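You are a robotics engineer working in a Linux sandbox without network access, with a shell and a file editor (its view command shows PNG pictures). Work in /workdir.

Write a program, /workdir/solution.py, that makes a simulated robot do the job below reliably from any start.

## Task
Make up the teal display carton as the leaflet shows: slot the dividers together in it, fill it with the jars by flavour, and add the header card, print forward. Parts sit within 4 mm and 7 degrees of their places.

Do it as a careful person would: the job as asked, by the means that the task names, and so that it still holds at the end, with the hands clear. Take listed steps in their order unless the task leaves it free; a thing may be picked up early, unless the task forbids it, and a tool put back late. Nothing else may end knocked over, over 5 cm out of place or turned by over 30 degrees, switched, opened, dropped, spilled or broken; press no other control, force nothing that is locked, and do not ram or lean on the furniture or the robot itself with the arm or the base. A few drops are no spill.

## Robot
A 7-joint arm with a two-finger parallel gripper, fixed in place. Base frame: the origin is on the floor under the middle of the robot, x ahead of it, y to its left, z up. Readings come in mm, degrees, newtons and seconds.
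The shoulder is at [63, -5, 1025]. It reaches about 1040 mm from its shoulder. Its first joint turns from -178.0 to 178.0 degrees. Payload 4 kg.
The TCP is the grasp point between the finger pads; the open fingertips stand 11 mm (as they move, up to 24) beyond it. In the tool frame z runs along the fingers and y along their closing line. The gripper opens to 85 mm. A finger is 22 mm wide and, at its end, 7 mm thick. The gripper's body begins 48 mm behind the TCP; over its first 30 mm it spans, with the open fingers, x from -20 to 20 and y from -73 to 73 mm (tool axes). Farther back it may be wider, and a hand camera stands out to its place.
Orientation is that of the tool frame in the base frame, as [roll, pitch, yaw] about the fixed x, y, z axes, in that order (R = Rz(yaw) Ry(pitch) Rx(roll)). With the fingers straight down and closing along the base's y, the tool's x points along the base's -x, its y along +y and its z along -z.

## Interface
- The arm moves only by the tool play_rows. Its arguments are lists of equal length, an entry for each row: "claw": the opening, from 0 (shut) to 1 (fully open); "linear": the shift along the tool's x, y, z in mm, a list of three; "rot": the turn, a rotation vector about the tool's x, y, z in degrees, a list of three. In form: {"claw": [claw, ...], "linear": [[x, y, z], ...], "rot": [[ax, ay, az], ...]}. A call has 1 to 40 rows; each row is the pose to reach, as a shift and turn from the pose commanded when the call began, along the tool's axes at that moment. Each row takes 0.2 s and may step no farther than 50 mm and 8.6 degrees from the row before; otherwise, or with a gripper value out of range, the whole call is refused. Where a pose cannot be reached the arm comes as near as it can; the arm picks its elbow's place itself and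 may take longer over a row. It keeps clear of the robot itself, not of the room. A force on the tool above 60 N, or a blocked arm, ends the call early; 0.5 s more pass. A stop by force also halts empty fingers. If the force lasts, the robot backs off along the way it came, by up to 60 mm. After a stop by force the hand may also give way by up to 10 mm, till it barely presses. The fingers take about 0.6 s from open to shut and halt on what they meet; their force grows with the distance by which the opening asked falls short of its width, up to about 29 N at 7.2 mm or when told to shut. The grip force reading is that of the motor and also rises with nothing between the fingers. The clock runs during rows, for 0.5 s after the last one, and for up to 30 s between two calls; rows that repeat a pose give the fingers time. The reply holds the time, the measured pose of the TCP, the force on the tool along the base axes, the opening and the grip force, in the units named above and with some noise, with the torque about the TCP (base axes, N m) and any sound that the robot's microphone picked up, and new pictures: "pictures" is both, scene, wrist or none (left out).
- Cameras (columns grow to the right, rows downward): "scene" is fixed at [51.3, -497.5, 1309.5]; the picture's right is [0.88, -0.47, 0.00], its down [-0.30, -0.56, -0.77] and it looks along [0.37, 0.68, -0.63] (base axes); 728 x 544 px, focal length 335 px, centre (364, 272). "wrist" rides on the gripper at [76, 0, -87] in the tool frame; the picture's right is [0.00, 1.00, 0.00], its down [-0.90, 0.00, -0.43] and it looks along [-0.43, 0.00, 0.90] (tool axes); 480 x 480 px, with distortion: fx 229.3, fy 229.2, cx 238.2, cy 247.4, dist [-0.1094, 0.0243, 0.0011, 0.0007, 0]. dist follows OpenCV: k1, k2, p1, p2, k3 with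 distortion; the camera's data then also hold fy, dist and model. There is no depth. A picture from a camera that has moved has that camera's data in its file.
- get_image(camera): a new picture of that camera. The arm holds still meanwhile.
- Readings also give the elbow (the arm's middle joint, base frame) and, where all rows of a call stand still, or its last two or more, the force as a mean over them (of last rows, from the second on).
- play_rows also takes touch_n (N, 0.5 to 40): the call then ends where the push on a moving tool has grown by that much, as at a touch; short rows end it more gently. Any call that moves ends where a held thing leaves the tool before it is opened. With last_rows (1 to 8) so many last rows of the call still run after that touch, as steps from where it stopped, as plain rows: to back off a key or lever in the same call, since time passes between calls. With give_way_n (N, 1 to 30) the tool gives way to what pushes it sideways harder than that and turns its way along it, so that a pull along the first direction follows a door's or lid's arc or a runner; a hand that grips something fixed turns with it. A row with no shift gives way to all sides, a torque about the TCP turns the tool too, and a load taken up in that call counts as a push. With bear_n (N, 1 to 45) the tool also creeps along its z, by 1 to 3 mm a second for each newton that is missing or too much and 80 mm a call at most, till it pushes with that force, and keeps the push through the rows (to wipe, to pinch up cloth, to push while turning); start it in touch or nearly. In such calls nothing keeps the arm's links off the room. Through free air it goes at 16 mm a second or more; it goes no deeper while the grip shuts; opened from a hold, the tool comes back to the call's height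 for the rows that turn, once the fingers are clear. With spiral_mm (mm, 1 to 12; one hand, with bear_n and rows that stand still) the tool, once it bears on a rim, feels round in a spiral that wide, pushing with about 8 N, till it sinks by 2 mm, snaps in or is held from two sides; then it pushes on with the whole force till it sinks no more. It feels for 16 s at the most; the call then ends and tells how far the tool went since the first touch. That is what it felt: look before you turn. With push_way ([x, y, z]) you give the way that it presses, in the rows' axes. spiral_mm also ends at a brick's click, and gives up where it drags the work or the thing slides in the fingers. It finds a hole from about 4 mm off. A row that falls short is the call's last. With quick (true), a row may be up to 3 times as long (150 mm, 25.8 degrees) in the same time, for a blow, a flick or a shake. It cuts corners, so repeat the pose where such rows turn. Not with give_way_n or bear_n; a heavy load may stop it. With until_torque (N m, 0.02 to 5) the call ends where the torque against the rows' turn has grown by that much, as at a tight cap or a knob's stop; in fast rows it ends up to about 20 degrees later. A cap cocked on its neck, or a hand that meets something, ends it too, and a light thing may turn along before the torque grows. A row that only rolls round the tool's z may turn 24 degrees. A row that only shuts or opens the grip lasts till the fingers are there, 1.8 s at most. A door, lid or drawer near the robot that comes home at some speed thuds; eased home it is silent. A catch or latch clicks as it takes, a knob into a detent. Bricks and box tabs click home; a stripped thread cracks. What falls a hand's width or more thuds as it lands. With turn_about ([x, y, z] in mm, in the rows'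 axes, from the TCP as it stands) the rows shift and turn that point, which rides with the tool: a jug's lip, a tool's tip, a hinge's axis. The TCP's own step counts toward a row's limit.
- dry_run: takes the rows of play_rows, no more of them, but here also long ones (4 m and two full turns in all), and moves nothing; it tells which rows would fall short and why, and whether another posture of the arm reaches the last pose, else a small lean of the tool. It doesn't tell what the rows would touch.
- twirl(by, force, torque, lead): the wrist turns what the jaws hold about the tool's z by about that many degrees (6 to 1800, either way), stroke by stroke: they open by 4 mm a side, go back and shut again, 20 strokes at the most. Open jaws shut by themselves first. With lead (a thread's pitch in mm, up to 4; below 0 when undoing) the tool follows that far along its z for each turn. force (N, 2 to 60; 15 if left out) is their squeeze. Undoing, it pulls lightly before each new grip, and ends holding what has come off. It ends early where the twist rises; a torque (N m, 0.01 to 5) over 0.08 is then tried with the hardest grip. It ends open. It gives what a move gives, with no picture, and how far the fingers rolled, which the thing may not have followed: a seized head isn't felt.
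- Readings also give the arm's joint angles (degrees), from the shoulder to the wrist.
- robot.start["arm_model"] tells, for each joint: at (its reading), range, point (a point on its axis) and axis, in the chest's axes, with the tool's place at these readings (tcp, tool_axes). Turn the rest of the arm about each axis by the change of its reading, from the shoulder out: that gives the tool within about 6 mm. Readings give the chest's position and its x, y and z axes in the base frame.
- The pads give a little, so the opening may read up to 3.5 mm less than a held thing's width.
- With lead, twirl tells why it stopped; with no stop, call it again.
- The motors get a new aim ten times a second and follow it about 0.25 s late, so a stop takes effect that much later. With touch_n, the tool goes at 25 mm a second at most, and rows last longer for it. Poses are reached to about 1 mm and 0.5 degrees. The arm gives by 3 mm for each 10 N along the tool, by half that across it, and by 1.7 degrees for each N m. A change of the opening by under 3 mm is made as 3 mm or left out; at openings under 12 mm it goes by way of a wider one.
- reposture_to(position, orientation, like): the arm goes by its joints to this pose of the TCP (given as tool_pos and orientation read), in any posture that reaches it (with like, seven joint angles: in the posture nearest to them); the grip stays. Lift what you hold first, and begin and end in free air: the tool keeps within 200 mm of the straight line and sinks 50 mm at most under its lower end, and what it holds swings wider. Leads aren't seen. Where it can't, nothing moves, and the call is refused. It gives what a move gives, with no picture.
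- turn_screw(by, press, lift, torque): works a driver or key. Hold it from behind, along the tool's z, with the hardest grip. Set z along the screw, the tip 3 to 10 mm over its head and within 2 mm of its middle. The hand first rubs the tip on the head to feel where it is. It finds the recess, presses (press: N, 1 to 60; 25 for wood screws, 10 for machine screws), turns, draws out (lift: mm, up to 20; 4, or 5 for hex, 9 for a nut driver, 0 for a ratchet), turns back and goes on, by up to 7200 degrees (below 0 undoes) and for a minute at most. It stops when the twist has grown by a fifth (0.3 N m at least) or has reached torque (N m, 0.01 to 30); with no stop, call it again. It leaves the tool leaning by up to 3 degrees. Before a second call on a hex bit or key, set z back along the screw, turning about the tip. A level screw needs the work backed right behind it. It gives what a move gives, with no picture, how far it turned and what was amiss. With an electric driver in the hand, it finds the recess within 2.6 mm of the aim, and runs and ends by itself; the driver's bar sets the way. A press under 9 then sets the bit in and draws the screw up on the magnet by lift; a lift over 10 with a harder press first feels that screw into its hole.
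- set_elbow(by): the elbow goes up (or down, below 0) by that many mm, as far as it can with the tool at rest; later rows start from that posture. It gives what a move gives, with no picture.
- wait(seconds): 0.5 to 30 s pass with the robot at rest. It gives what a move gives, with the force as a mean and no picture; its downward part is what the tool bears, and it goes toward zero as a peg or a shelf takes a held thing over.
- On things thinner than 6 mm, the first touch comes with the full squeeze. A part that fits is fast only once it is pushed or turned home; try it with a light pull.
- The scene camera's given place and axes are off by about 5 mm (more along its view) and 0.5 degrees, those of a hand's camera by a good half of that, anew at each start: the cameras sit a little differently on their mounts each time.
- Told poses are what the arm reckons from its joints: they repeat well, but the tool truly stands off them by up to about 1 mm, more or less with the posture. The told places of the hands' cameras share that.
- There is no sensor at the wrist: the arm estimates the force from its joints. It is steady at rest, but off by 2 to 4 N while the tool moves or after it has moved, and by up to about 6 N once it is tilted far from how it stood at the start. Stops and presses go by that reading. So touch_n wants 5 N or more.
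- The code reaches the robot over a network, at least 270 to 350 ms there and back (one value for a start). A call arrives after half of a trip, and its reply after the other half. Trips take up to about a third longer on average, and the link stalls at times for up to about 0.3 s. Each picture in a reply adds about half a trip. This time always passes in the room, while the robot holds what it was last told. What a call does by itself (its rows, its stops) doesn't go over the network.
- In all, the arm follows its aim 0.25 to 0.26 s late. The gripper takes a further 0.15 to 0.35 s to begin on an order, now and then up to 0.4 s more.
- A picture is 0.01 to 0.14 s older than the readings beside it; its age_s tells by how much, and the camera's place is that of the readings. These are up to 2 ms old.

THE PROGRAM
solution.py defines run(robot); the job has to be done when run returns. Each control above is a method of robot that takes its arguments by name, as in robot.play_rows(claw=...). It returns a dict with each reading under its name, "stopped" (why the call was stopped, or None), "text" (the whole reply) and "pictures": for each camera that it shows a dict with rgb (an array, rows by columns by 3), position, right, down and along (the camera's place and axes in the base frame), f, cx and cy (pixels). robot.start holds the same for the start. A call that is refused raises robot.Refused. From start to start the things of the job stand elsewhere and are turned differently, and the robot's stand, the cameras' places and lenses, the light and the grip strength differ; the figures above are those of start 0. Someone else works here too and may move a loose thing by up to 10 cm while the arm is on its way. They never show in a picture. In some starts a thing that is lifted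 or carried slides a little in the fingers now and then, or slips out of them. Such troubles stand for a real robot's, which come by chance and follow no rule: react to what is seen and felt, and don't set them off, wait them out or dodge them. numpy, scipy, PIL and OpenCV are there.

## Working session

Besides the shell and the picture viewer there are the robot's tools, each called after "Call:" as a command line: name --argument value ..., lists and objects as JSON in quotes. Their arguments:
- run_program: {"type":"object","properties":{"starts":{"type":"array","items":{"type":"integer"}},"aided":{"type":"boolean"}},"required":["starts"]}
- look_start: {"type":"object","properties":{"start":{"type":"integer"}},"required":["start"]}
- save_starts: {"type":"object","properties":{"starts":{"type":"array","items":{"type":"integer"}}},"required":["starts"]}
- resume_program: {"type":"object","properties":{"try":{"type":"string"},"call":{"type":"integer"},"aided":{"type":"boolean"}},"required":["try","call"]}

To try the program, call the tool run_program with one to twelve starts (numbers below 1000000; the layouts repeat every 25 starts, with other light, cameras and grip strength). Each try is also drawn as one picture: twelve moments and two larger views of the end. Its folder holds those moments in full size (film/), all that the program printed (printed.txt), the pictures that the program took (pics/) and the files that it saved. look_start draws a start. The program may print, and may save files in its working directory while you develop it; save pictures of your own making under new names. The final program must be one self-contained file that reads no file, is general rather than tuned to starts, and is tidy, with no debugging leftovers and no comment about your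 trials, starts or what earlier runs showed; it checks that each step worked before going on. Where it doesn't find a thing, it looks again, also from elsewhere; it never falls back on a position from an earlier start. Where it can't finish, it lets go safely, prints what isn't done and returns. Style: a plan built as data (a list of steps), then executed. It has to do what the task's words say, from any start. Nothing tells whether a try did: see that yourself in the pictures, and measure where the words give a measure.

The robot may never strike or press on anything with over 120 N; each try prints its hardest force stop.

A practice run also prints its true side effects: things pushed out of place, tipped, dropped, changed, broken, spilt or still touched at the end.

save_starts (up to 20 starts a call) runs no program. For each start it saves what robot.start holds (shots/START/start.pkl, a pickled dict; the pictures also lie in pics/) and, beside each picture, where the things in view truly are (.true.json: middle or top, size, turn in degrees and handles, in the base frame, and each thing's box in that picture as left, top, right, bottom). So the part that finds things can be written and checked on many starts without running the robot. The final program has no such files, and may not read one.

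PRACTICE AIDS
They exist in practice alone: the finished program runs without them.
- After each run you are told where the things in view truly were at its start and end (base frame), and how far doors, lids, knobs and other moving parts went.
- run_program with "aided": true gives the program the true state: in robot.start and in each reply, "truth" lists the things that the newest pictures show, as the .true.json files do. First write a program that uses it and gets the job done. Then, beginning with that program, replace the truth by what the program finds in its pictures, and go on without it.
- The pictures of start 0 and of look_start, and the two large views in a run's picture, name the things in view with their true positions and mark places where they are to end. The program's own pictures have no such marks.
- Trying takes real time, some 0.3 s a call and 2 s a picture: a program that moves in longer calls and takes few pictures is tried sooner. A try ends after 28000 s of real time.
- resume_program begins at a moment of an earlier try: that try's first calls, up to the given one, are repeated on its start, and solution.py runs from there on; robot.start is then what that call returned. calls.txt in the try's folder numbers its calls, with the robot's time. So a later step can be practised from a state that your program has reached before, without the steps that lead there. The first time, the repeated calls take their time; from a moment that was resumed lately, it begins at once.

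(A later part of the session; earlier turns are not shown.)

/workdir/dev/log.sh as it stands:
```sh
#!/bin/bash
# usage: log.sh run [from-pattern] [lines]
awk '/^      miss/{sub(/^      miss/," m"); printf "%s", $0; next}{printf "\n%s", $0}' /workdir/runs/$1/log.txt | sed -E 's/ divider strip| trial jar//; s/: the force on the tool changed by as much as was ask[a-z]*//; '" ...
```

Call:
run_program --starts '[401,404,513,516,602,614,628,632,617,620,627,630]' --aided true

```text
start 401: the program ran to its end; ended at 837 s after 192 calls; force stops 0; side effects: none; picture: runs/036_start401/film.png
truly, at the start (base frame, mm): display carton middle [620.0, -198.0, 767.0], turned -144.0 degrees; brown divider strip middle [749.0, 72.0, 771.0], turned -166.0 degrees; white divider strip middle [768.0, -7.0, 771.0], turned -166.0 degrees; brown divider strip middle [759.0, 33.0, 771.0], turned -166.0 degrees; white divider strip middle [778.0, -47.0, 771.0], turned -166.0 degrees; header card middle [788.0, -85.0, 821.0], turned -166.0 degrees; orange trial jar middle [716.0, 178.0, 782.0], turned -51.0 degrees; orange trial jar middle [476.0, -43.0, 782.0], turned -47.0 degrees; orange trial jar middle [486.0, -304.0, 782.0], turned -25.0 degrees; lemon trial jar middle [520.0, 44.0, 782.0], turned 25.0 degrees; lemon trial jar middle [371.0, -237.0, 782.0], turned -71.0 degrees; lemon trial jar middle [576.0, -389.0, 782.0], turned -28.0 degrees; guava trial jar middle [577.0, 92.0, 782.0], turned -43.0 degrees; guava trial jar middle [397.0, -148.0, 782.0], turned -55.0 degrees; guava trial jar middle [301.0, -180.0, 782.0], turned 164.0 degrees
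truly, at the end (base frame, mm): display carton middle [631.0, -195.0, 767.0], turned -144.0 degrees; brown divider strip middle [646.0, -215.0, 769.0], turned -144.0 degrees; white divider strip middle [652.0, -175.0, 769.0], turned 127.0 degrees; brown divider strip middle [612.0, -169.0, 769.0], turned -144.0 degrees; white divider strip middle [606.0, -208.0, 769.0], turned 127.0 degrees; header card middle [682.0, -265.0, 819.0], turned -144.0 degrees; orange trial jar middle [708.0, -206.0, 786.0], turned -87.0 degrees; orange trial jar middle [641.0, -115.0, 786.0], turned 8.0 degrees; orange trial jar middle [675.0, -160.0, 786.0], turned 20.0 degrees; lemon trial jar middle [629.0, -193.0, 786.0], turned 56.0 degrees; lemon trial jar middle [596.0, -148.0, 786.0], turned -109.0 degrees; lemon trial jar middle [663.0, -240.0, 786.0], turned 12.0 degrees; guava trial jar middle [617.0, -274.0, 786.0], turned -74.0 degrees; guava trial jar middle [583.0, -227.0, 786.0], turned -113.0 degrees; guava trial jar middle [549.0, -181.0, 786.0], turned 106.0 degrees; drink mix display leaflet middle [786.0, -400.0, 873.0], turned -139.0 degrees
Could not put the lemon jar in the middle row: the lemon jar is not where it was
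The display is made up.

start 404: the program ran to its end; ended at 841 s after 180 calls; force stops 0; side effects: none; picture: runs/036_start404/film.png
truly, at the start (base frame, mm): display carton middle [613.0, -155.0, 767.0], turned 137.0 degrees; brown divider strip middle [732.0, 22.0, 771.0], turned -129.0 degrees; white divider strip middle [796.0, -29.0, 771.0], turned -129.0 degrees; brown divider strip middle [764.0, -4.0, 771.0], turned -129.0 degrees; white divider strip middle [828.0, -55.0, 771.0], turned -129.0 degrees; header card middle [858.0, -79.0, 821.0], turned -129.0 degrees; orange trial jar middle [680.0, 127.0, 782.0], turned 172.0 degrees; orange trial jar middle [502.0, -64.0, 782.0], turned 118.0 degrees; orange trial jar middle [438.0, -302.0, 782.0], turned -36.0 degrees; lemon trial jar middle [534.0, 27.0, 782.0], turned -34.0 degrees; lemon trial jar middle [399.0, -230.0, 782.0], turned 135.0 degrees; lemon trial jar middle [540.0, -383.0, 782.0], turned 117.0 degrees; guava trial jar middle [608.0, 86.0, 782.0], turned -52.0 degrees; guava trial jar middle [398.0, -102.0, 782.0], turned 3.0 degrees; guava trial jar middle [342.0, -177.0, 782.0], turned -93.0 degrees
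truly, at the end (base frame, mm): display carton middle [625.0, -142.0, 767.0], turned 140.0 degrees; brown divider strip middle [588.0, -181.0, 771.0], turned 141.0 degrees; white divider strip middle [652.0, -159.0, 784.0], turned -127.0 degrees; brown divider strip middle [647.0, -118.0, 769.0], turned 140.0 degrees; white divider strip middle [829.0, -56.0, 771.0], turned -129.0 degrees; header card middle [858.0, -79.0, 821.0], turned -129.0 degrees; orange trial jar middle [680.0, 127.0, 782.0], turned 172.0 degrees; orange trial jar middle [502.0, -64.0, 782.0], turned 118.0 degrees; orange trial jar middle [438.0, -302.0, 782.0], turned -36.0 degrees; lemon trial jar middle [534.0, 27.0, 782.0], turned -34.0 degrees; lemon trial jar middle [399.0, -230.0, 782.0], turned 135.0 degrees; lemon trial jar middle [540.0, -383.0, 782.0], turned 117.0 degrees; guava trial jar middle [608.0, 86.0, 782.0], turned -52.0 degrees; guava trial jar middle [398.0, -102.0, 782.0], turned 3.0 degrees; guava trial jar middle [342.0, -177.0, 782.0], turned -93.0 degrees; slotted block middle [800.0, -32.0, 751.0], turned -129.0 degrees
Could not slot in the back brown divider: the brown card has slipped out of the fingers
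Could not slot in the left white divider: the white card did not go in
Could not slot in the left white divider: the white card did not go in
Could not slot in the left white divider: the white card did not go in
Could not slot in the left white divider: the white card did not go in
Could not slot in the left white divider: the white card did not go in
Could not slot in the left white divider: the white card is not in its place
Could not slot in the left white divider: the white card has fallen where it cannot be picked up
Could not slot in the left white divider: the white card has fallen where it cannot be picked up
Could not slot in the left white divider: the white card has fallen where it cannot be picked up
Not done: slot in the left white divider; set the header aside to make room for the hand; slot in the right white divider; put the orange jar in the back row; put the lemon jar in the back row; put the guava jar in the back row; put the orange jar in the middle row; put the lemon jar in the middle row; put the guava jar in the middle row; put the orange jar in the front row; put the lemon jar in the front row; put the guava jar in the front row; check the jars; bring the header's slot within reach; add the header card, print forward; put the carton back; check the display

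start 513: the program ran to its end; ended at 851 s after 193 calls; force stops 0; side effects: none; picture: runs/036_start513/film.png
truly, at the start (base frame, mm): display carton middle [673.0, -154.0, 767.0], turned -135.0 degrees; brown divider strip middle [757.0, 122.0, 771.0], turned -159.0 degrees; white divider strip middle [787.0, 46.0, 771.0], turned -159.0 degrees; brown divider strip middle [772.0, 84.0, 771.0], turned -159.0 degrees; white divider strip middle [802.0, 8.0, 771.0], turned -159.0 degrees; header card middle [816.0, -29.0, 821.0], turned -159.0 degrees; orange trial jar middle [748.0, 240.0, 782.0], turned -135.0 degrees; orange trial jar middle [531.0, -25.0, 782.0], turned -56.0 degrees; orange trial jar middle [488.0, -273.0, 782.0], turned 171.0 degrees; lemon trial jar middle [574.0, 41.0, 782.0], turned 24.0 degrees; lemon trial jar middle [409.0, -195.0, 782.0], turned -77.0 degrees; lemon trial jar middle [596.0, -301.0, 782.0], turned -5.0 degrees; guava trial jar middle [626.0, 151.0, 782.0], turned -126.0 degrees; guava trial jar middle [460.0, -134.0, 782.0], turned -43.0 degrees; guava trial jar middle [353.0, -121.0, 782.0], turned -64.0 degrees
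truly, at the end (base frame, mm): display carton middle [684.0, -149.0, 767.0], turned -135.0 degrees; brown divider strip middle [701.0, -166.0, 769.0], turned -135.0 degrees; white divider strip middle [701.0, -126.0, 769.0], turned 136.0 degrees; brown divider strip middle [660.0, -126.0, 769.0], turned -135.0 degrees; white divider strip middle [661.0, -167.0, 769.0], turned 136.0 degrees; header card middle [745.0, -210.0, 819.0], turned -135.0 degrees; orange trial jar middle [763.0, -146.0, 786.0], turned -167.0 degrees; orange trial jar middle [680.0, -66.0, 786.0], turned -103.0 degrees; orange trial jar middle [722.0, -106.0, 786.0], turned 164.0 degrees; lemon trial jar middle [681.0, -146.0, 786.0], turned 44.0 degrees; lemon trial jar middle [638.0, -108.0, 786.0], turned -115.0 degrees; lemon trial jar middle [720.0, -187.0, 786.0], turned 36.0 degrees; guava trial jar middle [681.0, -227.0, 786.0], turned -128.0 degrees; guava trial jar middle [642.0, -187.0, 786.0], turned -82.0 degrees; guava trial jar middle [601.0, -148.0, 786.0], turned 46.0 degrees; drink mix display leaflet middle [812.0, -360.0, 873.0], turned -143.0 degrees
Could not set the header aside to make room for the hand: the header card did not go in
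The display is made up.

start 516: the program ran to its end; ended at 867 s after 196 calls; force stops 0; side effects: none; picture: runs/036_start516/film.png
truly, at the start (base frame, mm): display carton middle [617.0, -200.0, 767.0], turned -135.0 degrees; brown divider strip middle [752.0, 107.0, 771.0], turned -167.0 degrees; white divider strip middle [770.0, 27.0, 771.0], turned -167.0 degrees; brown divider strip middle [761.0, 67.0, 771.0], turned -167.0 degrees; white divider strip middle [779.0, -13.0, 771.0], turned -167.0 degrees; header card middle [787.0, -51.0, 821.0], turned -167.0 degrees; orange trial jar middle [647.0, 170.0, 782.0], turned -93.0 degrees; orange trial jar middle [497.0, -57.0, 782.0], turned -49.0 degrees; orange trial jar middle [463.0, -341.0, 782.0], turned 15.0 degrees; lemon trial jar middle [571.0, -13.0, 782.0], turned -33.0 degrees; lemon trial jar middle [424.0, -262.0, 782.0], turned -71.0 degrees; lemon trial jar middle [579.0, -449.0, 782.0], turned 161.0 degrees; guava trial jar middle [576.0, 94.0, 782.0], turned -50.0 degrees; guava trial jar middle [398.0, -118.0, 782.0], turned -40.0 degrees; guava trial jar middle [345.0, -212.0, 782.0], turned 19.0 degrees; slotted block middle [770.0, 24.0, 751.0], turned -167.0 degrees
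truly, at the end (base frame, mm): display carton middle [638.0, -187.0, 767.0], turned -136.0 degrees; brown divider strip middle [655.0, -205.0, 769.0], turned -137.0 degrees; white divider strip middle [655.0, -165.0, 769.0], turned 134.0 degrees; brown divider strip middle [615.0, -164.0, 769.0], turned -137.0 degrees; white divider strip middle [614.0, -204.0, 769.0], turned 134.0 degrees; header card middle [697.0, -250.0, 819.0], turned -137.0 degrees; orange trial jar middle [717.0, -187.0, 786.0], turned -129.0 degrees; orange trial jar middle [637.0, -104.0, 786.0], turned 2.0 degrees; orange trial jar middle [676.0, -145.0, 786.0], turned 59.0 degrees; lemon trial jar middle [636.0, -185.0, 786.0], turned -4.0 degrees; lemon trial jar middle [596.0, -145.0, 786.0], turned 17.0 degrees; lemon trial jar middle [675.0, -226.0, 786.0], turned -153.0 degrees; guava trial jar middle [633.0, -265.0, 786.0], turned -74.0 degrees; guava trial jar middle [555.0, -183.0, 786.0], turned -101.0 degrees; guava trial jar middle [595.0, -224.0, 786.0], turned -22.0 degrees; drink mix display leaflet middle [844.0, -327.0, 873.0], turned -142.0 degrees
Could not slot in the front brown divider: the brown card did not go in
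The display is made up.

start 602: the program ran to its end; ended at 795 s after 185 calls; force stops 0; side effects: none; picture: runs/036_start602/film.png
truly, at the start (base frame, mm): display carton middle [565.0, -240.0, 767.0], turned -131.0 degrees; brown divider strip middle [745.0, -4.0, 771.0], turned -158.0 degrees; white divider strip middle [775.0, -80.0, 771.0], turned -158.0 degrees; brown divider strip middle [760.0, -42.0, 771.0], turned -158.0 degrees; white divider strip middle [790.0, -119.0, 771.0], turned -158.0 degrees; header card middle [805.0, -155.0, 821.0], turned -158.0 degrees; orange trial jar middle [711.0, 93.0, 782.0], turned -47.0 degrees; orange trial jar middle [461.0, -86.0, 782.0], turned -54.0 degrees; orange trial jar middle [366.0, -365.0, 782.0], turned 70.0 degrees; lemon trial jar middle [529.0, -32.0, 782.0], turned -37.0 degrees; lemon trial jar middle [364.0, -248.0, 782.0], turned 112.0 degrees; lemon trial jar middle [497.0, -418.0, 782.0], turned 70.0 degrees; guava trial jar middle [581.0, 48.0, 782.0], turned -119.0 degrees; guava trial jar middle [334.0, -160.0, 782.0], turned 84.0 degrees; guava trial jar middle [271.0, -225.0, 782.0], turned 115.0 degrees
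truly, at the end (base frame, mm): display carton middle [577.0, -231.0, 767.0], turned -132.0 degrees; brown divider strip middle [595.0, -247.0, 769.0], turned -132.0 degrees; white divider strip middle [592.0, -207.0, 769.0], turned 139.0 degrees; brown divider strip middle [552.0, -209.0, 769.0], turned -132.0 degrees; white divider strip middle [555.0, -249.0, 769.0], turned 138.0 degrees; header card middle [640.0, -289.0, 819.0], turned -132.0 degrees; orange trial jar middle [654.0, -223.0, 786.0], turned -77.0 degrees; orange trial jar middle [569.0, -146.0, 786.0], turned -130.0 degrees; orange trial jar middle [611.0, -185.0, 786.0], turned 51.0 degrees; lemon trial jar middle [572.0, -228.0, 786.0], turned -74.0 degrees; lemon trial jar middle [530.0, -190.0, 786.0], turned 85.0 degrees; lemon trial jar middle [618.0, -264.0, 786.0], turned 121.0 degrees; guava trial jar middle [578.0, -309.0, 786.0], turned -138.0 degrees; guava trial jar middle [536.0, -270.0, 786.0], turned -153.0 degrees; guava trial jar middle [491.0, -233.0, 786.0], turned 79.0 degrees; drink mix display leaflet middle [760.0, -430.0, 873.0], turned -137.0 degrees
The display is made up.

start 614: the program ran to its end; ended at 1230 s after 270 calls; force stops 0; side effects: none; picture: runs/036_start614/film.png
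truly, at the start (base frame, mm): display carton middle [618.0, -184.0, 767.0], turned -47.0 degrees; brown divider strip middle [749.0, 38.0, 771.0], turned -150.0 degrees; white divider strip middle [790.0, -33.0, 771.0], turned -150.0 degrees; brown divider strip middle [769.0, 3.0, 771.0], turned -150.0 degrees; white divider strip middle [811.0, -68.0, 771.0], turned -150.0 degrees; header card middle [830.0, -102.0, 821.0], turned -150.0 degrees; orange trial jar middle [682.0, 114.0, 782.0], turned 126.0 degrees; orange trial jar middle [469.0, -30.0, 782.0], turned -37.0 degrees; orange trial jar middle [520.0, -303.0, 782.0], turned -48.0 degrees; lemon trial jar middle [556.0, 3.0, 782.0], turned -46.0 degrees; lemon trial jar middle [387.0, -223.0, 782.0], turned -10.0 degrees; lemon trial jar middle [471.0, -354.0, 782.0], turned 127.0 degrees; guava trial jar middle [625.0, 44.0, 782.0], turned -56.0 degrees; guava trial jar middle [458.0, -121.0, 782.0], turned -45.0 degrees; guava trial jar middle [371.0, -130.0, 782.0], turned 135.0 degrees
truly, at the end (base frame, mm): display carton middle [630.0, -190.0, 767.0], turned -46.0 degrees; brown divider strip middle [647.0, -174.0, 769.0], turned 134.0 degrees; white divider strip middle [607.0, -173.0, 769.0], turned -136.0 degrees; brown divider strip middle [606.0, -213.0, 769.0], turned 134.0 degrees; white divider strip middle [646.0, -214.0, 769.0], turned -136.0 degrees; header card middle [692.0, -131.0, 819.0], turned -46.0 degrees; orange trial jar middle [629.0, -113.0, 786.0], turned 108.0 degrees; orange trial jar middle [546.0, -192.0, 786.0], turned -91.0 degrees; orange trial jar middle [588.0, -153.0, 786.0], turned -12.0 degrees; lemon trial jar middle [627.0, -193.0, 786.0], turned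 136.0 degrees; lemon trial jar middle [586.0, -234.0, 786.0], turned -41.0 degrees; lemon trial jar middle [668.0, -154.0, 786.0], turned 111.0 degrees; guava trial jar middle [707.0, -194.0, 786.0], turned -72.0 degrees; guava trial jar middle [667.0, -234.0, 786.0], turned 73.0 degrees; guava trial jar middle [626.0, -274.0, 786.0], turned 74.0 degrees; drink mix display leaflet middle [796.0, -426.0, 873.0], turned -138.0 degrees
Could not slot in the back brown divider: the brown card has slipped out of the fingers
Could not put the lemon jar in the middle row: the lemon jar has slipped out of the fingers
Could not put the lemon jar in the middle row: the hand did not get where it should
Could not put the lemon jar in the middle row: the hand did not get where it should
Could not put the lemon jar in the middle row: the hand did not get where it should
Could not put the lemon jar in the middle row: the hand did not get where it should
Could not put the guava jar in the middle row: the guava jar has slipped out of the fingers
The display is made up.

start 628: the program ran to its end; ended at 906 s after 216 calls; force stops 0; side effects: none; picture: runs/036_start628/film.png
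truly, at the start (base frame, mm): display carton middle [673.0, -199.0, 767.0], turned -93.0 degrees; brown divider strip middle [583.0, 28.0, 771.0], turned -89.0 degrees; white divider strip middle [665.0, 29.0, 771.0], turned -89.0 degrees; brown divider strip middle [624.0, 28.0, 771.0], turned -89.0 degrees; white divider strip middle [706.0, 29.0, 771.0], turned -89.0 degrees; header card middle [745.0, 29.0, 821.0], turned -89.0 degrees; orange trial jar middle [637.0, 195.0, 782.0], turned 75.0 degrees; orange trial jar middle [507.0, -191.0, 782.0], turned -83.0 degrees; orange trial jar middle [670.0, -366.0, 782.0], turned 82.0 degrees; lemon trial jar middle [516.0, -113.0, 782.0], turned 24.0 degrees; lemon trial jar middle [583.0, -348.0, 782.0], turned -112.0 degrees; lemon trial jar middle [812.0, -363.0, 782.0], turned 58.0 degrees; guava trial jar middle [501.0, -12.0, 782.0], turned 5.0 degrees; guava trial jar middle [498.0, -282.0, 782.0], turned 74.0 degrees; guava trial jar middle [506.0, -365.0, 782.0], turned 79.0 degrees; slotted block middle [668.0, 29.0, 751.0], turned -89.0 degrees
truly, at the end (base frame, mm): display carton middle [672.0, -200.0, 767.0], turned -96.0 degrees; brown divider strip middle [696.0, -202.0, 769.0], turned 84.0 degrees; white divider strip middle [671.0, -171.0, 769.0], turned 174.0 degrees; brown divider strip middle [639.0, -195.0, 769.0], turned 84.0 degrees; white divider strip middle [665.0, -227.0, 769.0], turned 173.0 degrees; header card middle [758.0, -210.0, 819.0], turned -96.0 degrees; orange trial jar middle [674.0, -142.0, 786.0], turned 42.0 degrees; orange trial jar middle [618.0, -136.0, 786.0], turned -45.0 degrees; orange trial jar middle [731.0, -149.0, 786.0], turned 98.0 degrees; lemon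 trial jar middle [670.0, -199.0, 786.0], turned 27.0 degrees; lemon trial jar middle [725.0, -207.0, 786.0], turned -121.0 degrees; lemon trial jar middle [611.0, -192.0, 786.0], turned 126.0 degrees; guava trial jar middle [605.0, -249.0, 786.0], turned -7.0 degrees; guava trial jar middle [661.0, -256.0, 786.0], turned 122.0 degrees; guava trial jar middle [719.0, -263.0, 786.0], turned 60.0 degrees; slotted block middle [666.0, 27.0, 751.0], turned -90.0 degrees
Could not put the lemon jar in the middle row: the lemon jar is not where it was
Could not put the guava jar in the front row: the guava jar has slipped out of the fingers
The display is made up.

start 632: the program ran to its end; ended at 826 s after 191 calls; force stops 0; side effects: none; picture: runs/036_start632/film.png
truly, at the start (base frame, mm): display carton middle [716.0, -69.0, 767.0], turned 179.0 degrees; brown divider strip middle [619.0, 152.0, 771.0], turned -91.0 degrees; white divider strip middle [701.0, 151.0, 771.0], turned -91.0 degrees; brown divider strip middle [660.0, 152.0, 771.0], turned -91.0 degrees; white divider strip middle [742.0, 151.0, 771.0], turned -91.0 degrees; header card middle [781.0, 150.0, 821.0], turned -91.0 degrees; orange trial jar middle [592.0, 331.0, 782.0], turned 126.0 degrees; orange trial jar middle [505.0, -43.0, 782.0], turned 93.0 degrees; orange trial jar middle [630.0, -210.0, 782.0], turned 15.0 degrees; lemon trial jar middle [507.0, 45.0, 782.0], turned -23.0 degrees; lemon trial jar middle [527.0, -241.0, 782.0], turned 102.0 degrees; lemon trial jar middle [760.0, -222.0, 782.0], turned 10.0 degrees; guava trial jar middle [549.0, 161.0, 782.0], turned 13.0 degrees; guava trial jar middle [452.0, -116.0, 782.0], turned 105.0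 degrees; guava trial jar middle [443.0, -208.0, 782.0], turned 176.0 degrees; thread guard middle [500.0, 535.0, 744.0], turned 180.0 degrees
truly, at the end (base frame, mm): display carton middle [725.0, -77.0, 767.0], turned 179.0 degrees; brown divider strip middle [725.0, -101.0, 769.0], turned 179.0 degrees; white divider strip middle [754.0, -73.0, 769.0], turned 89.0 degrees; brown divider strip middle [726.0, -44.0, 769.0], turned 179.0 degrees; white divider strip middle [697.0, -72.0, 769.0], turned 90.0 degrees; header card middle [723.0, -163.0, 819.0], turned 179.0 degrees; orange trial jar middle [781.0, -131.0, 786.0], turned 87.0 degrees; orange trial jar middle [783.0, -17.0, 786.0], turned -11.0 degrees; orange trial jar middle [782.0, -74.0, 786.0], turned 12.0 degrees; lemon trial jar middle [725.0, -15.0, 786.0], turned -129.0 degrees; lemon trial jar middle [724.0, -130.0, 786.0], turned 144.0 degrees; lemon trial jar middle [726.0, -74.0, 786.0], turned -16.0 degrees; guava trial jar middle [667.0, -128.0, 786.0], turned 14.0 degrees; guava trial jar middle [670.0, -15.0, 786.0], turned 139.0 degrees; guava trial jar middle [669.0, -72.0, 786.0], turned 100.0 degrees; drink mix display leaflet middle [961.0, -68.0, 873.0], turned -86.0 degrees
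The display is made up.

start 617: the program ran to its end; ended at 817 s after 186 calls; force stops 0; side effects: none; picture: runs/036_start617/film.png
truly, at the start (base frame, mm): display carton middle [596.0, -23.0, 767.0], turned -124.0 degrees; brown divider strip middle [712.0, 197.0, 771.0], turned -144.0 degrees; white divider strip middle [760.0, 130.0, 771.0], turned -144.0 degrees; brown divider strip middle [736.0, 164.0, 771.0], turned -144.0 degrees; white divider strip middle [784.0, 97.0, 771.0], turned -144.0 degrees; header card middle [807.0, 65.0, 821.0], turned -144.0 degrees; orange trial jar middle [701.0, 339.0, 782.0], turned 130.0 degrees; orange trial jar middle [488.0, 97.0, 782.0], turned -46.0 degrees; orange trial jar middle [467.0, -132.0, 782.0], turned -44.0 degrees; lemon trial jar middle [520.0, 175.0, 782.0], turned 163.0 degrees; lemon trial jar middle [417.0, -78.0, 782.0], turned -65.0 degrees; lemon trial jar middle [488.0, -227.0, 782.0], turned -78.0 degrees; guava trial jar middle [616.0, 205.0, 782.0], turned -54.0 degrees; guava trial jar middle [430.0, 43.0, 782.0], turned -61.0 degrees; guava trial jar middle [314.0, -52.0, 782.0], turned 153.0 degrees; slotted block middle [762.0, 128.0, 751.0], turned -144.0 degrees
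truly, at the end (base frame, mm): display carton middle [607.0, -18.0, 767.0], turned -125.0 degrees; brown divider strip middle [627.0, -31.0, 769.0], turned -125.0 degrees; white divider strip middle [620.0, 8.0, 769.0], turned 145.0 degrees; brown divider strip middle [580.0, 2.0, 769.0], turned -125.0 degrees; white divider strip middle [587.0, -38.0, 769.0], turned 145.0 degrees; header card middle [677.0, -68.0, 819.0], turned -125.0 degrees; orange trial jar middle [681.0, -2.0, 786.0], turned 102.0 degrees; orange trial jar middle [637.0, 30.0, 786.0], turned -4.0 degrees; orange trial jar middle [590.0, 64.0, 786.0], turned 38.0 degrees; lemon trial jar middle [650.0, -48.0, 786.0], turned 120.0 degrees; lemon trial jar middle [557.0, 17.0, 786.0], turned -116.0 degrees; lemon trial jar middle [604.0, -16.0, 786.0], turned 1.0 degrees; guava trial jar middle [618.0, -96.0, 786.0], turned -48.0 degrees; guava trial jar middle [571.0, -63.0, 786.0], turned -131.0 degrees; guava trial jar middle [525.0, -31.0, 786.0], turned 173.0 degrees; drink mix display leaflet middle [739.0, -227.0, 873.0], turned -134.0 degrees
The display is made up.

start 620: the program ran to its end; ended at 911 s after 214 calls; force stops 0; side effects: none; picture: runs/036_start620/film.png
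truly, at the start (base frame, mm): display carton middle [623.0, -149.0, 767.0], turned -150.0 degrees; brown divider strip middle [757.0, 101.0, 771.0], turned -155.0 degrees; white divider strip middle [792.0, 27.0, 771.0], turned -155.0 degrees; brown divider strip middle [774.0, 64.0, 771.0], turned -155.0 degrees; white divider strip middle [809.0, -10.0, 771.0], turned -155.0 degrees; header card middle [826.0, -46.0, 821.0], turned -155.0 degrees; orange trial jar middle [702.0, 211.0, 782.0], turned -137.0 degrees; orange trial jar middle [518.0, -3.0, 782.0], turned -85.0 degrees; orange trial jar middle [494.0, -261.0, 782.0], turned -21.0 degrees; lemon trial jar middle [585.0, 72.0, 782.0], turned -48.0 degrees; lemon trial jar middle [432.0, -196.0, 782.0], turned -74.0 degrees; lemon trial jar middle [563.0, -321.0, 782.0], turned -77.0 degrees; guava trial jar middle [652.0, 115.0, 782.0], turned -27.0 degrees; guava trial jar middle [451.0, -57.0, 782.0], turned 62.0 degrees; guava trial jar middle [366.0, -137.0, 782.0], turned 86.0 degrees
truly, at the end (base frame, mm): display carton middle [647.0, -142.0, 767.0], turned -151.0 degrees; brown divider strip middle [658.0, -163.0, 769.0], turned -151.0 degrees; white divider strip middle [670.0, -124.0, 769.0], turned 119.0 degrees; brown divider strip middle [631.0, -113.0, 769.0], turned -151.0 degrees; white divider strip middle [620.0, -151.0, 769.0], turned 119.0 degrees; header card middle [689.0, -217.0, 819.0], turned -151.0 degrees; orange trial jar middle [724.0, -159.0, 786.0], turned -173.0 degrees; orange trial jar middle [667.0, -60.0, 786.0], turned -59.0 degrees; orange trial jar middle [695.0, -110.0, 786.0], turned 8.0 degrees; lemon trial jar middle [646.0, -138.0, 786.0], turned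 -42.0 degrees; lemon trial jar middle [617.0, -88.0, 786.0], turned -120.0 degrees; lemon trial jar middle [673.0, -187.0, 786.0], turned -56.0 degrees; guava trial jar middle [623.0, -216.0, 786.0], turned -46.0 degrees; guava trial jar middle [595.0, -166.0, 786.0], turned -14.0 degrees; guava trial jar middle [567.0, -115.0, 786.0], turned 10.0 degrees; drink mix display leaflet middle [797.0, -318.0, 873.0], turned -136.0 degrees
Could not slot in the back brown divider: the brown card did not go in
Could not put the orange jar in the middle row: the orange jar has slipped out of the fingers
Could not put the lemon jar in the middle row: the lemon jar has slipped out of the fingers
The display is made up.

start 627: the program ran to its end; ended at 889 s after 201 calls; force stops 0; side effects: none; picture: runs/036_start627/film.png
truly, at the start (base frame, mm): display carton middle [565.0, -240.0, 767.0], turned -131.0 degrees; brown divider strip middle [745.0, -4.0, 771.0], turned -158.0 degrees; white divider strip middle [775.0, -80.0, 771.0], turned -158.0 degrees; brown divider strip middle [760.0, -42.0, 771.0], turned -158.0 degrees; white divider strip middle [790.0, -119.0, 771.0], turned -158.0 degrees; header card middle [805.0, -155.0, 821.0], turned -158.0 degrees; orange trial jar middle [711.0, 93.0, 782.0], turned -47.0 degrees; orange trial jar middle [461.0, -86.0, 782.0], turned -54.0 degrees; orange trial jar middle [366.0, -365.0, 782.0], turned 70.0 degrees; lemon trial jar middle [529.0, -32.0, 782.0], turned -37.0 degrees; lemon trial jar middle [364.0, -248.0, 782.0], turned 112.0 degrees; lemon trial jar middle [497.0, -418.0, 782.0], turned 70.0 degrees; guava trial jar middle [581.0, 48.0, 782.0], turned -119.0 degrees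; guava trial jar middle [334.0, -160.0, 782.0], turned 84.0 degrees; guava trial jar middle [271.0, -225.0, 782.0], turned 115.0 degrees
truly, at the end (base frame, mm): display carton middle [586.0, -230.0, 767.0], turned -134.0 degrees; brown divider strip middle [604.0, -247.0, 769.0], turned -134.0 degrees; white divider strip middle [603.0, -207.0, 769.0], turned 136.0 degrees; brown divider strip middle [563.0, -207.0, 769.0], turned -134.0 degrees; white divider strip middle [563.0, -247.0, 769.0], turned 135.0 degrees; header card middle [648.0, -290.0, 819.0], turned -134.0 degrees; orange trial jar middle [663.0, -224.0, 786.0], turned -79.0 degrees; orange trial jar middle [581.0, -146.0, 786.0], turned -117.0 degrees; orange trial jar middle [622.0, -187.0, 786.0], turned 49.0 degrees; lemon trial jar middle [581.0, -227.0, 786.0], turned -76.0 degrees; lemon trial jar middle [542.0, -187.0, 786.0], turned 82.0 degrees; lemon trial jar middle [624.0, -265.0, 786.0], turned 119.0 degrees; guava trial jar middle [583.0, -308.0, 786.0], turned -140.0 degrees; guava trial jar middle [544.0, -268.0, 786.0], turned -155.0 degrees; guava trial jar middle [502.0, -229.0, 786.0], turned 75.0 degrees; drink mix display leaflet middle [760.0, -430.0, 873.0], turned -137.0 degrees
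Could not slot in the back brown divider: the brown card did not go in
The display is made up.

start 630: the program ran to its end; ended at 970 s after 225 calls; force stops 0; side effects: none; picture: runs/036_start630/film.png
truly, at the start (base frame, mm): display carton middle [623.0, 327.0, 767.0], turned -44.0 degrees; brown divider strip middle [413.0, 461.0, 771.0], turned -39.0 degrees; white divider strip middle [465.0, 524.0, 771.0], turned -39.0 degrees; brown divider strip middle [439.0, 492.0, 771.0], turned -39.0 degrees; white divider strip middle [491.0, 556.0, 771.0], turned -39.0 degrees; header card middle [516.0, 586.0, 821.0], turned -39.0 degrees; orange trial jar middle [329.0, 604.0, 782.0], turned -29.0 degrees; orange trial jar middle [491.0, 220.0, 782.0], turned 22.0 degrees; orange trial jar middle [774.0, 232.0, 782.0], turned -145.0 degrees; lemon trial jar middle [425.0, 284.0, 782.0], turned 51.0 degrees; lemon trial jar middle [652.0, 159.0, 782.0], turned 45.0 degrees; lemon trial jar middle [840.0, 285.0, 782.0], turned 47.0 degrees; guava trial jar middle [344.0, 338.0, 782.0], turned 149.0 degrees; guava trial jar middle [562.0, 180.0, 782.0], turned 33.0 degrees; guava trial jar middle [626.0, 71.0, 782.0], turned -140.0 degrees; slotted block middle [467.0, 526.0, 751.0], turned -39.0 degrees
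truly, at the end (base frame, mm): display carton middle [620.0, 322.0, 767.0], turned -44.0 degrees; brown divider strip middle [638.0, 340.0, 769.0], turned 136.0 degrees; white divider strip middle [597.0, 339.0, 769.0], turned -134.0 degrees; brown divider strip middle [598.0, 298.0, 769.0], turned 136.0 degrees; white divider strip middle [639.0, 299.0, 769.0], turned -135.0 degrees; header card middle [681.0, 384.0, 819.0], turned -44.0 degrees; orange trial jar middle [618.0, 400.0, 786.0], turned -67.0 degrees; orange trial jar middle [577.0, 360.0, 786.0], turned 66.0 degrees; orange trial jar middle [538.0, 317.0, 786.0], turned -112.0 degrees; lemon trial jar middle [618.0, 323.0, 786.0], turned 155.0 degrees; lemon trial jar middle [660.0, 359.0, 786.0], turned 6.0 degrees; lemon trial jar middle [579.0, 277.0, 786.0], turned 118.0 degrees; guava trial jar middle [619.0, 238.0, 786.0], turned -119.0 degrees; guava trial jar middle [659.0, 279.0, 786.0], turned 124.0 degrees; guava trial jar middle [699.0, 322.0, 786.0], turned 169.0 degrees; drink mix display leaflet middle [822.0, 539.0, 873.0], turned -45.0 degrees
Could not slot in the front brown divider: the brown card did not go in
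The display is made up.
```

```bash
cd /workdir && W=170 dev/log.sh 036_start404 "slot in the back" 150 | grep -v "fit_carton\|TRUE .*\(orange\|lemon\|guava\)\|note_jars" | head -75
```

```text
===== slot in the back brown divider
  #14 play_ 13 P t54 [655.1 84.9 878.8] F [0.6 0.7 3.1] op 14.80   m [0.07 -0.01 -0.85] [-0.05 0.09 0.08]
sight_block <796.4 -29.8 739.5|-129.0 -0.0 0.0> moved <-0.6 -1.1 0.0|0.2 -0.0 0.0> [0.9 0.94 0.97 1 1] [-0.07 0 0.11 -0.04 -0.11] [-0.08 0.04 -0.17 0.02 1.31]
  #15 play_ 19 P t59 [733.2 21.1 833.6] F [1.4 2.2 0.9] op 14.80   m [-0.32 -0.84 0.11] [0.02 -0 -0.07]
sight_block <796.4 -29.7 739.5|-129.0 -0.0 0.0> moved <-0.1 0.0 0.0|0.0 -0.0 0.0> [0.86 0.92 0.98 1 1] [-0.02 -0.1 0.1 -0 0.03] [0.25 0.2 -0.25 -0.38 1.49]
  #16 play_ 13 T t64 [732.5 21.5 791.8] F [0.6 0.8 1.9] op 14.80   m [-0.48 -0.24 -0.69] [-0.15 0.2 -0.08]
  #17 play_ 2  t65 [732.3 22.1 792.7] F [-0.1 1.7 2.2] op 2.90   m [-0.04 0.34 0.35] [-0.02 0.16 0.03]
grasp brown card 2.90
  #18 play_ 5  t67 [732.9 21.4 825.6] F [-0.7 -0.6 0.7] op 2.90  
      TRUE brown (732.0, 22.0, 804.0) -129.00 0
      TRUE white (796.0, -30.0, 771.0) -129.00 0
      TRUE brown (765.0, -4.0, 771.0) -129.00 0 m [-0.3 -0.45 1.11] [0.1 0 0.02]
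  #19 play_ 24 P t72 [597.5 -173.4 879.7] F [0.1 0.7 1.9] op 0.00 stopped in row 21: the held thing left the tool; the commanded pose is 
      TRUE brown (580.0, -192.0, 795.0) 137.00 90 m [0.22 -0.27 7] [0.1 -0.1 0.06]
PRINT Could not slot in the back brown divider: the brown card has slipped out of the fingers
  #20 play_ 7  t75 [597.4 -173.1 1070.3] F [0.6 -0.3 0.8] op 0.00   m [-0.28 0.15 0.81] [0 -0.1 0]
  #21 repos 0  t77 [440.4 -122.5 1090.5] F [1.9 -0.3 1.4] op 0.00  
  #22 play_ 9 P t80 [437.7 -146.9 1089.6] F [1.1 0.1 3.1] op 0.00   m [-0.26 0.27 0.32] [-0.04 -0.2 0.08]
note_carton <614.4 -155.0 739.5|136.8 -0.0 0.0> 0.72
  #23 play_ 9 P t83 [460.6 61.6 1089.6] F [1.2 0.2 0.9] op 0.00   m [-0.26 0.03 0.32] [0.28 -0 -0.02]
  #24 play_ 10 P t86 [351.4 -130.7 1089.9] F [1.5 0.9 1.7] op 0.00   m [-0.4 0.63 0.44] [0.1 0.1 -0.03]
note_block <798.1 -30.7 739.5|-129.4 -0.0 0.0> 0 0.88 0.87
  #25 play_ 13 P t93 [654.9 54.8 892.5] F [0.7 0.8 2.2] op 14.80   m [0.29 0.08 -0.29] [-0.21 0.09 -0.02]
find_card [0.03]
  #26 play_ 10 P t96 [557.3 -156.1 973.9] F [2 0.8 2.2] op 0.00   m [0.1 -0.05 0.59] [-0.05 -0.01 -0.25]
note_carton <614.1 -155.0 739.5|136.7 -0.0 0.0> 0.81
fit_card 1.04 -0.03 [50] [100]
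===== slot in the front brown divider
  #27 play_ 11 P t100 [687.9 60.1 879.9] F [1.1 0.2 2.7] op 14.80   m [0.16 -0.09 0.41] [-0.06 -0.11 0.06]
sight_block <797.6 -30.0 739.5|-129.3 -0.0 0.0> moved <-0.2 -0.8 0.0|0.1 -0.0 0.0> [0.81 0.94 1 1] [-0.18 0.19 -0.03 0.05] [0.01 -0.04 -0.09 2.41]
  #28 play_ 19 P t105 [765 -5.3 833.2] F [0.7 0.2 1.8] op 14.80   m [-0.26 -0.13 -0.26] [-0.09 -0.1 0]
sight_block <797.3 -30.1 739.5|-129.1 -0.0 0.0> moved <0.3 -0.2 0.0|0.2 -0.0 0.0> [0.81 0.98 1 1] [-0.11 0.02 0.04 0.33] [0.22 0 -0.23 2.29]
  #29 play_ 13 T t109 [764.8 -5.6 792] F [0.1 0.4 0.9] op 14.80   m [-0.14 -0.5 -0.39] [0.09 -0.1 -0.27]
  #30 play_ 2  t111 [764.9 -5.4 792.6] F [0.9 0.6 1.3] op 2.90  
      TRUE white (797.0, -30.0, 771.0) -129.00 0
      TRUE white (829.0, -56.0, 771.0) -129.00 0
      TRUE header card (858.0, -79.0, 821.0) -129.00 3 m [0.18 -0.35 0.26] [0.23 -0.18 0.28]
grasp brown card 2.90
  #31 play_ 5  t113 [764.4 -4.9 823.9] F [1.1 1.5 0.4] op 2.90  
      TRUE brown (765.0, -4.0, 802.0) -129.00 0 m [0.14 0.4 -0.52] [-0.07 -0.1 0.25]
  #32 play_ 24 P t118 [635.4 -130.6 873.1] F [0.2 0.5 1.6] op 2.90  
      TRUE brown (636.0, -130.0, 851.0) 137.00 0 m [0.18 -0.15 0.48] [-0.08 -0.1 0.17]
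HELD brown <636.4 -131.6 851.0|136.9 -0.1 0.1>
sight_carton <614.2 -155.3 739.5|136.8 -0.0 0.0> moved <-0.3 0.2 0.0|0.1 -0.0 0.0> 0.96
  #33 play_ 25 T t124 [638.8 -127.3 840.5] F [0.5 0.9 4] op 2.90 stopped in row 25 
      TRUE brown (639.0, -127.0, 819.0) 137.00 0 m [1.32 0.26 9.81] [-0.08 0.1 0.19]
squared -0.10
  #34 play_ 4 P t126 [638.1 -127 849.8] F [0.7 1.7 0.7] op 2.90  
      TRUE brown (638.0, -127.0, 828.0) 137.00 0 m [-0.81 -0.26 -0.7] [-0.01 -0.2 -0.1]
fit_card -0.88 -0.05 [31] [32]
sight_carton <614.5 -154.9 739.5|136.8 -0.0 0.0> moved <0.1 -0.5 0.0|-0.0 -0.0 0.0> 0.93
  #35 play_ 40 T t136 [625.2 -139.3 838.3] F [0.8 0.8 0.6] op 2.90  
      TRUE display carton (614.0, -155.0, 767.0) 137.00 0
      TRUE brown (581.0, -192.0, 795.0) 137.00 90
      TRUE brown (624.0, -138.0, 817.0) 144.00 3 m [-0.46 -0.38 -0.66] [0.17 -0.22 -0.48]
  #36 play_ 40 T t144 [632.7 -141.7 838.5] F [1.1 1 1.7] op 2.90  
      TRUE display carton (617.0, -158.0, 767.0) 137.00 0
      TRUE brown (584.0, -194.0, 795.0) 137.00 90
      TRUE brown (632.0, -141.0, 817.0) 143.00 4 m [0.02 -0.29 -0.64] [-0.3 -0.02 0.06]
  #37 play_ 8 TP t147 [641.4 -136.7 839.4] F [0.4 -0.3 1] op 2.90  
      TRUE brown (641.0, -135.0, 818.0) 137.00 3 m [0.48 0.07 -0.62] [0.3 -0.22 0.07]
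fed -0.60
sight_carton <618.2 -158.1 739.5|136.4 -0.0 0.0> moved <-1.4 -0.2 0.0|-0.4 -0.0 0.0> 0.93
along 0.00
  #38 play_ 40 T t156 [641.5 -136.3 838.1] F [0 0.8 1.2] op 2.90  
      TRUE display carton (617.0, -159.0, 767.0) 136.00 0
      TRUE brown (584.0, -195.0, 795.0) 136.00 90
      TRUE brown (641.0, -136.0, 817.0) 136.00 2 m [-0.17 -0.58 -0.29] [-0.03 -0.16 -0.29]
  #39 play_ 40 T t165 [642.3 -136.1 837.5] F [0.2 -0.2 1.7] op 2.90  
      TRUE display carton (618.0, -159.0, 767.0) 137.00 0
      TRUE brown (585.0, -195.0, 795.0) 136.00 90
      TRUE brown (642.0, -136.0, 816.0) 136.00 2 m [0.39 0.11 -0.29] [-0.1 0.07 0.01]
  #40 play_ 40 T t174 [641.7 -136.7 836.9] F [0.2 0 1.6] op 2.90  
      TRUE display carton (618.0, -159.0, 767.0) 136.00 0
      TRUE brown (641.0, -136.0, 815.0) 136.00 2 m [0.5 -0.74 -0.26] [0.12 0.2 0.21]
```

```bash
cd /workdir && Q='s/XX//' W=230 dev/log.sh 036_start614 "lemon jar has slipped" 300 | grep -B2 "did not get\|^rescue" | head -30
```

```text
  #146 play_ 17 P t616 [452.5 -158.7 902.3] F [-0.2 0.3 -0.6] op 0.00 q [-48 45 -2 87 -34 83 144]   m [-0.27 0.27 0.08] [0.21 -0.01 -0.18]
  #147 play_ 23 P t619 [431.5 -56.1 910.6] F [-1.1 -0.3 -0.6] op 0.00 q [-67 19 -37 145 -110 24 160]   m [85.76 -46.32 -82.17] [50.91 -3.69 57.26]
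PRINT Could not put the lemon jar in the middle row: the hand did not get where it should
--
  #158 play_ 12 P t699 [380.4 -106.2 918.7] F [0.5 0.7 1] op 0.00 q [-93 27 -51 130 -34 35 115]   m [-1.01 0.28 -0.45] [0.13 -0.01 -0.21]
  #159 play_ 23 P t701 [401 -71.8 917.5] F [-1.4 0.4 -0.5] op 0.00 q [-100 33 -81 145 -68 -5 116]   m [134.28 -61.35 -123.74] [80.57 4.43 83.52]
PRINT Could not put the lemon jar in the middle row: the hand did not get where it should
--
  #165 play_ 17 P t728 [459.1 -159.2 902.3] F [0.3 -0.5 -0.7] op 0.00 q [-48 46 -5 84 -31 84 143]   m [-0.07 0.15 -0.14] [-0.15 -0.01 0.13]
  #166 play_ 23 P t731 [432.2 -53.6 911.1] F [-0.7 0.5 -1.3] op 0.00 q [-57 17 -24 145 -105 29 155]   m [83.01 -44.12 -79.26] [49.38 -3.64 55.63]
PRINT Could not put the lemon jar in the middle row: the hand did not get where it should
--
  #175 play_ 13 P t781 [413.6 -132.5 919.8] F [1.6 0.6 0.2] op 0.00 q [-45 28 6 112 -44 66 140]   m [-0.14 0.16 0.26] [-0.18 -0.11 0.14]
  #176 play_ 23 P t784 [422.8 -61.7 914.1] F [1.3 -2.3 1.6] op 0.00 q [-49 13 -14 145 -97 30 146]   m [111.19 -52.91 -103.65] [67.85 4.34 69.06]
PRINT Could not put the lemon jar in the middle row: the hand did not get where it should
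--
  #194 play_ 9 P t899 [456.1 96.2 895.2] F [-0.1 -0.7 -1.2] op 0.00 q [42 18 22 122 15 29 -60]   m [-0.23 0.24 0.53] [0.28 0.19 -0.05]
sight_stray 0.55 <527.0 63.1 767.3|-63.4 88.9 0.0>
rescue 4.17 <5.7 -0.0 47.7|180.0 45.0 0.0> <524.5 68.1 773.0|116.6 -43.9 0.0> <682.9 113.2 739.3|120.0 -0.0 0.0> <680.0 118.1 786.9|-60.0 45.0 0.0>
```

```bash
cd /workdir/runs && for d in 0[1-3]*; do if grep -q "slipped" $d/printed.txt 2>/dev/null && ! grep -q INJECT $d/log.txt 2>/dev/null; then echo -n "$d: "; grep -o "the [a-z]* [a-z]* has slipped" $d/printed.txt | awk '{printf "%s ", $2}'; echo; grep -B3 "card has slipped" $d/log.txt 2>/dev/null | grep "TRUE\|play_" | cut -c1-170; fi; done; echo; grep -l "display is made up\|Not done" 0[1-3]*/printed.txt | wc -l; grep -l INJECT 0[1-3]*/log.txt | wc -l
```

```text
012_start5: guava 
013_start0: orange 
013_start1: guava 
013_start5: brown 
  #18 play_ 36 P t65 [639.8 343.9 856.3] F [0 -0.9 -0.3] op 0.00 q [42 63 36 42 -32 82 -61]  
014_start11: lemon 
014_start2: guava 
014_start5: lemon 
016_start11: brown 
017_start17: lemon 
017_start18: guava orange 
017_start20: lemon lemon 
017_start22: orange 
018_start101: brown brown 
      TRUE brown divider strip (748.0, 72.0, 771.0) -166.00 0
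      TRUE white divider strip (769.0, -8.0, 771.0) -166.00 0
  #100 play_ 20 P t423 [765.1 32.4 842.4] F [-0.2 -1.4 -0.1] op 0.00 q [2 60 -1 45 -1 67 12] stopped in row 1: the held thing left the tool; the commanded pose is  
019_start109: brown 
      TRUE display carton (617.0, -149.0, 767.0) -139.00 0
      TRUE brown divider strip (633.0, -167.0, 769.0) -139.00 0
019_start111: lemon orange lemon 
027_start202: orange 
027_start207: lemon lemon lemon guava lemon 
028_start318: guava 
032_start404: lemon guava guava guava guava 
033_start404: orange orange 
036_start404: brown 
  #19 play_ 24 P t72 [597.5 -173.4 879.7] F [0.1 0.7 1.9] op 0.00 q [-14 43 8 75 -7 63 -20] stopped in row 21: the held thing left the tool; the commanded pose is 
      TRUE brown divider strip (580.0, -192.0, 795.0) 137.00 90
036_start614: brown lemon guava 
      TRUE white divider strip (812.0, -69.0, 771.0) -150.00 0
      TRUE header card (830.0, -101.0, 821.0) -150.00 3
036_start620: orange lemon 
036_start628: guava 

100
7
```

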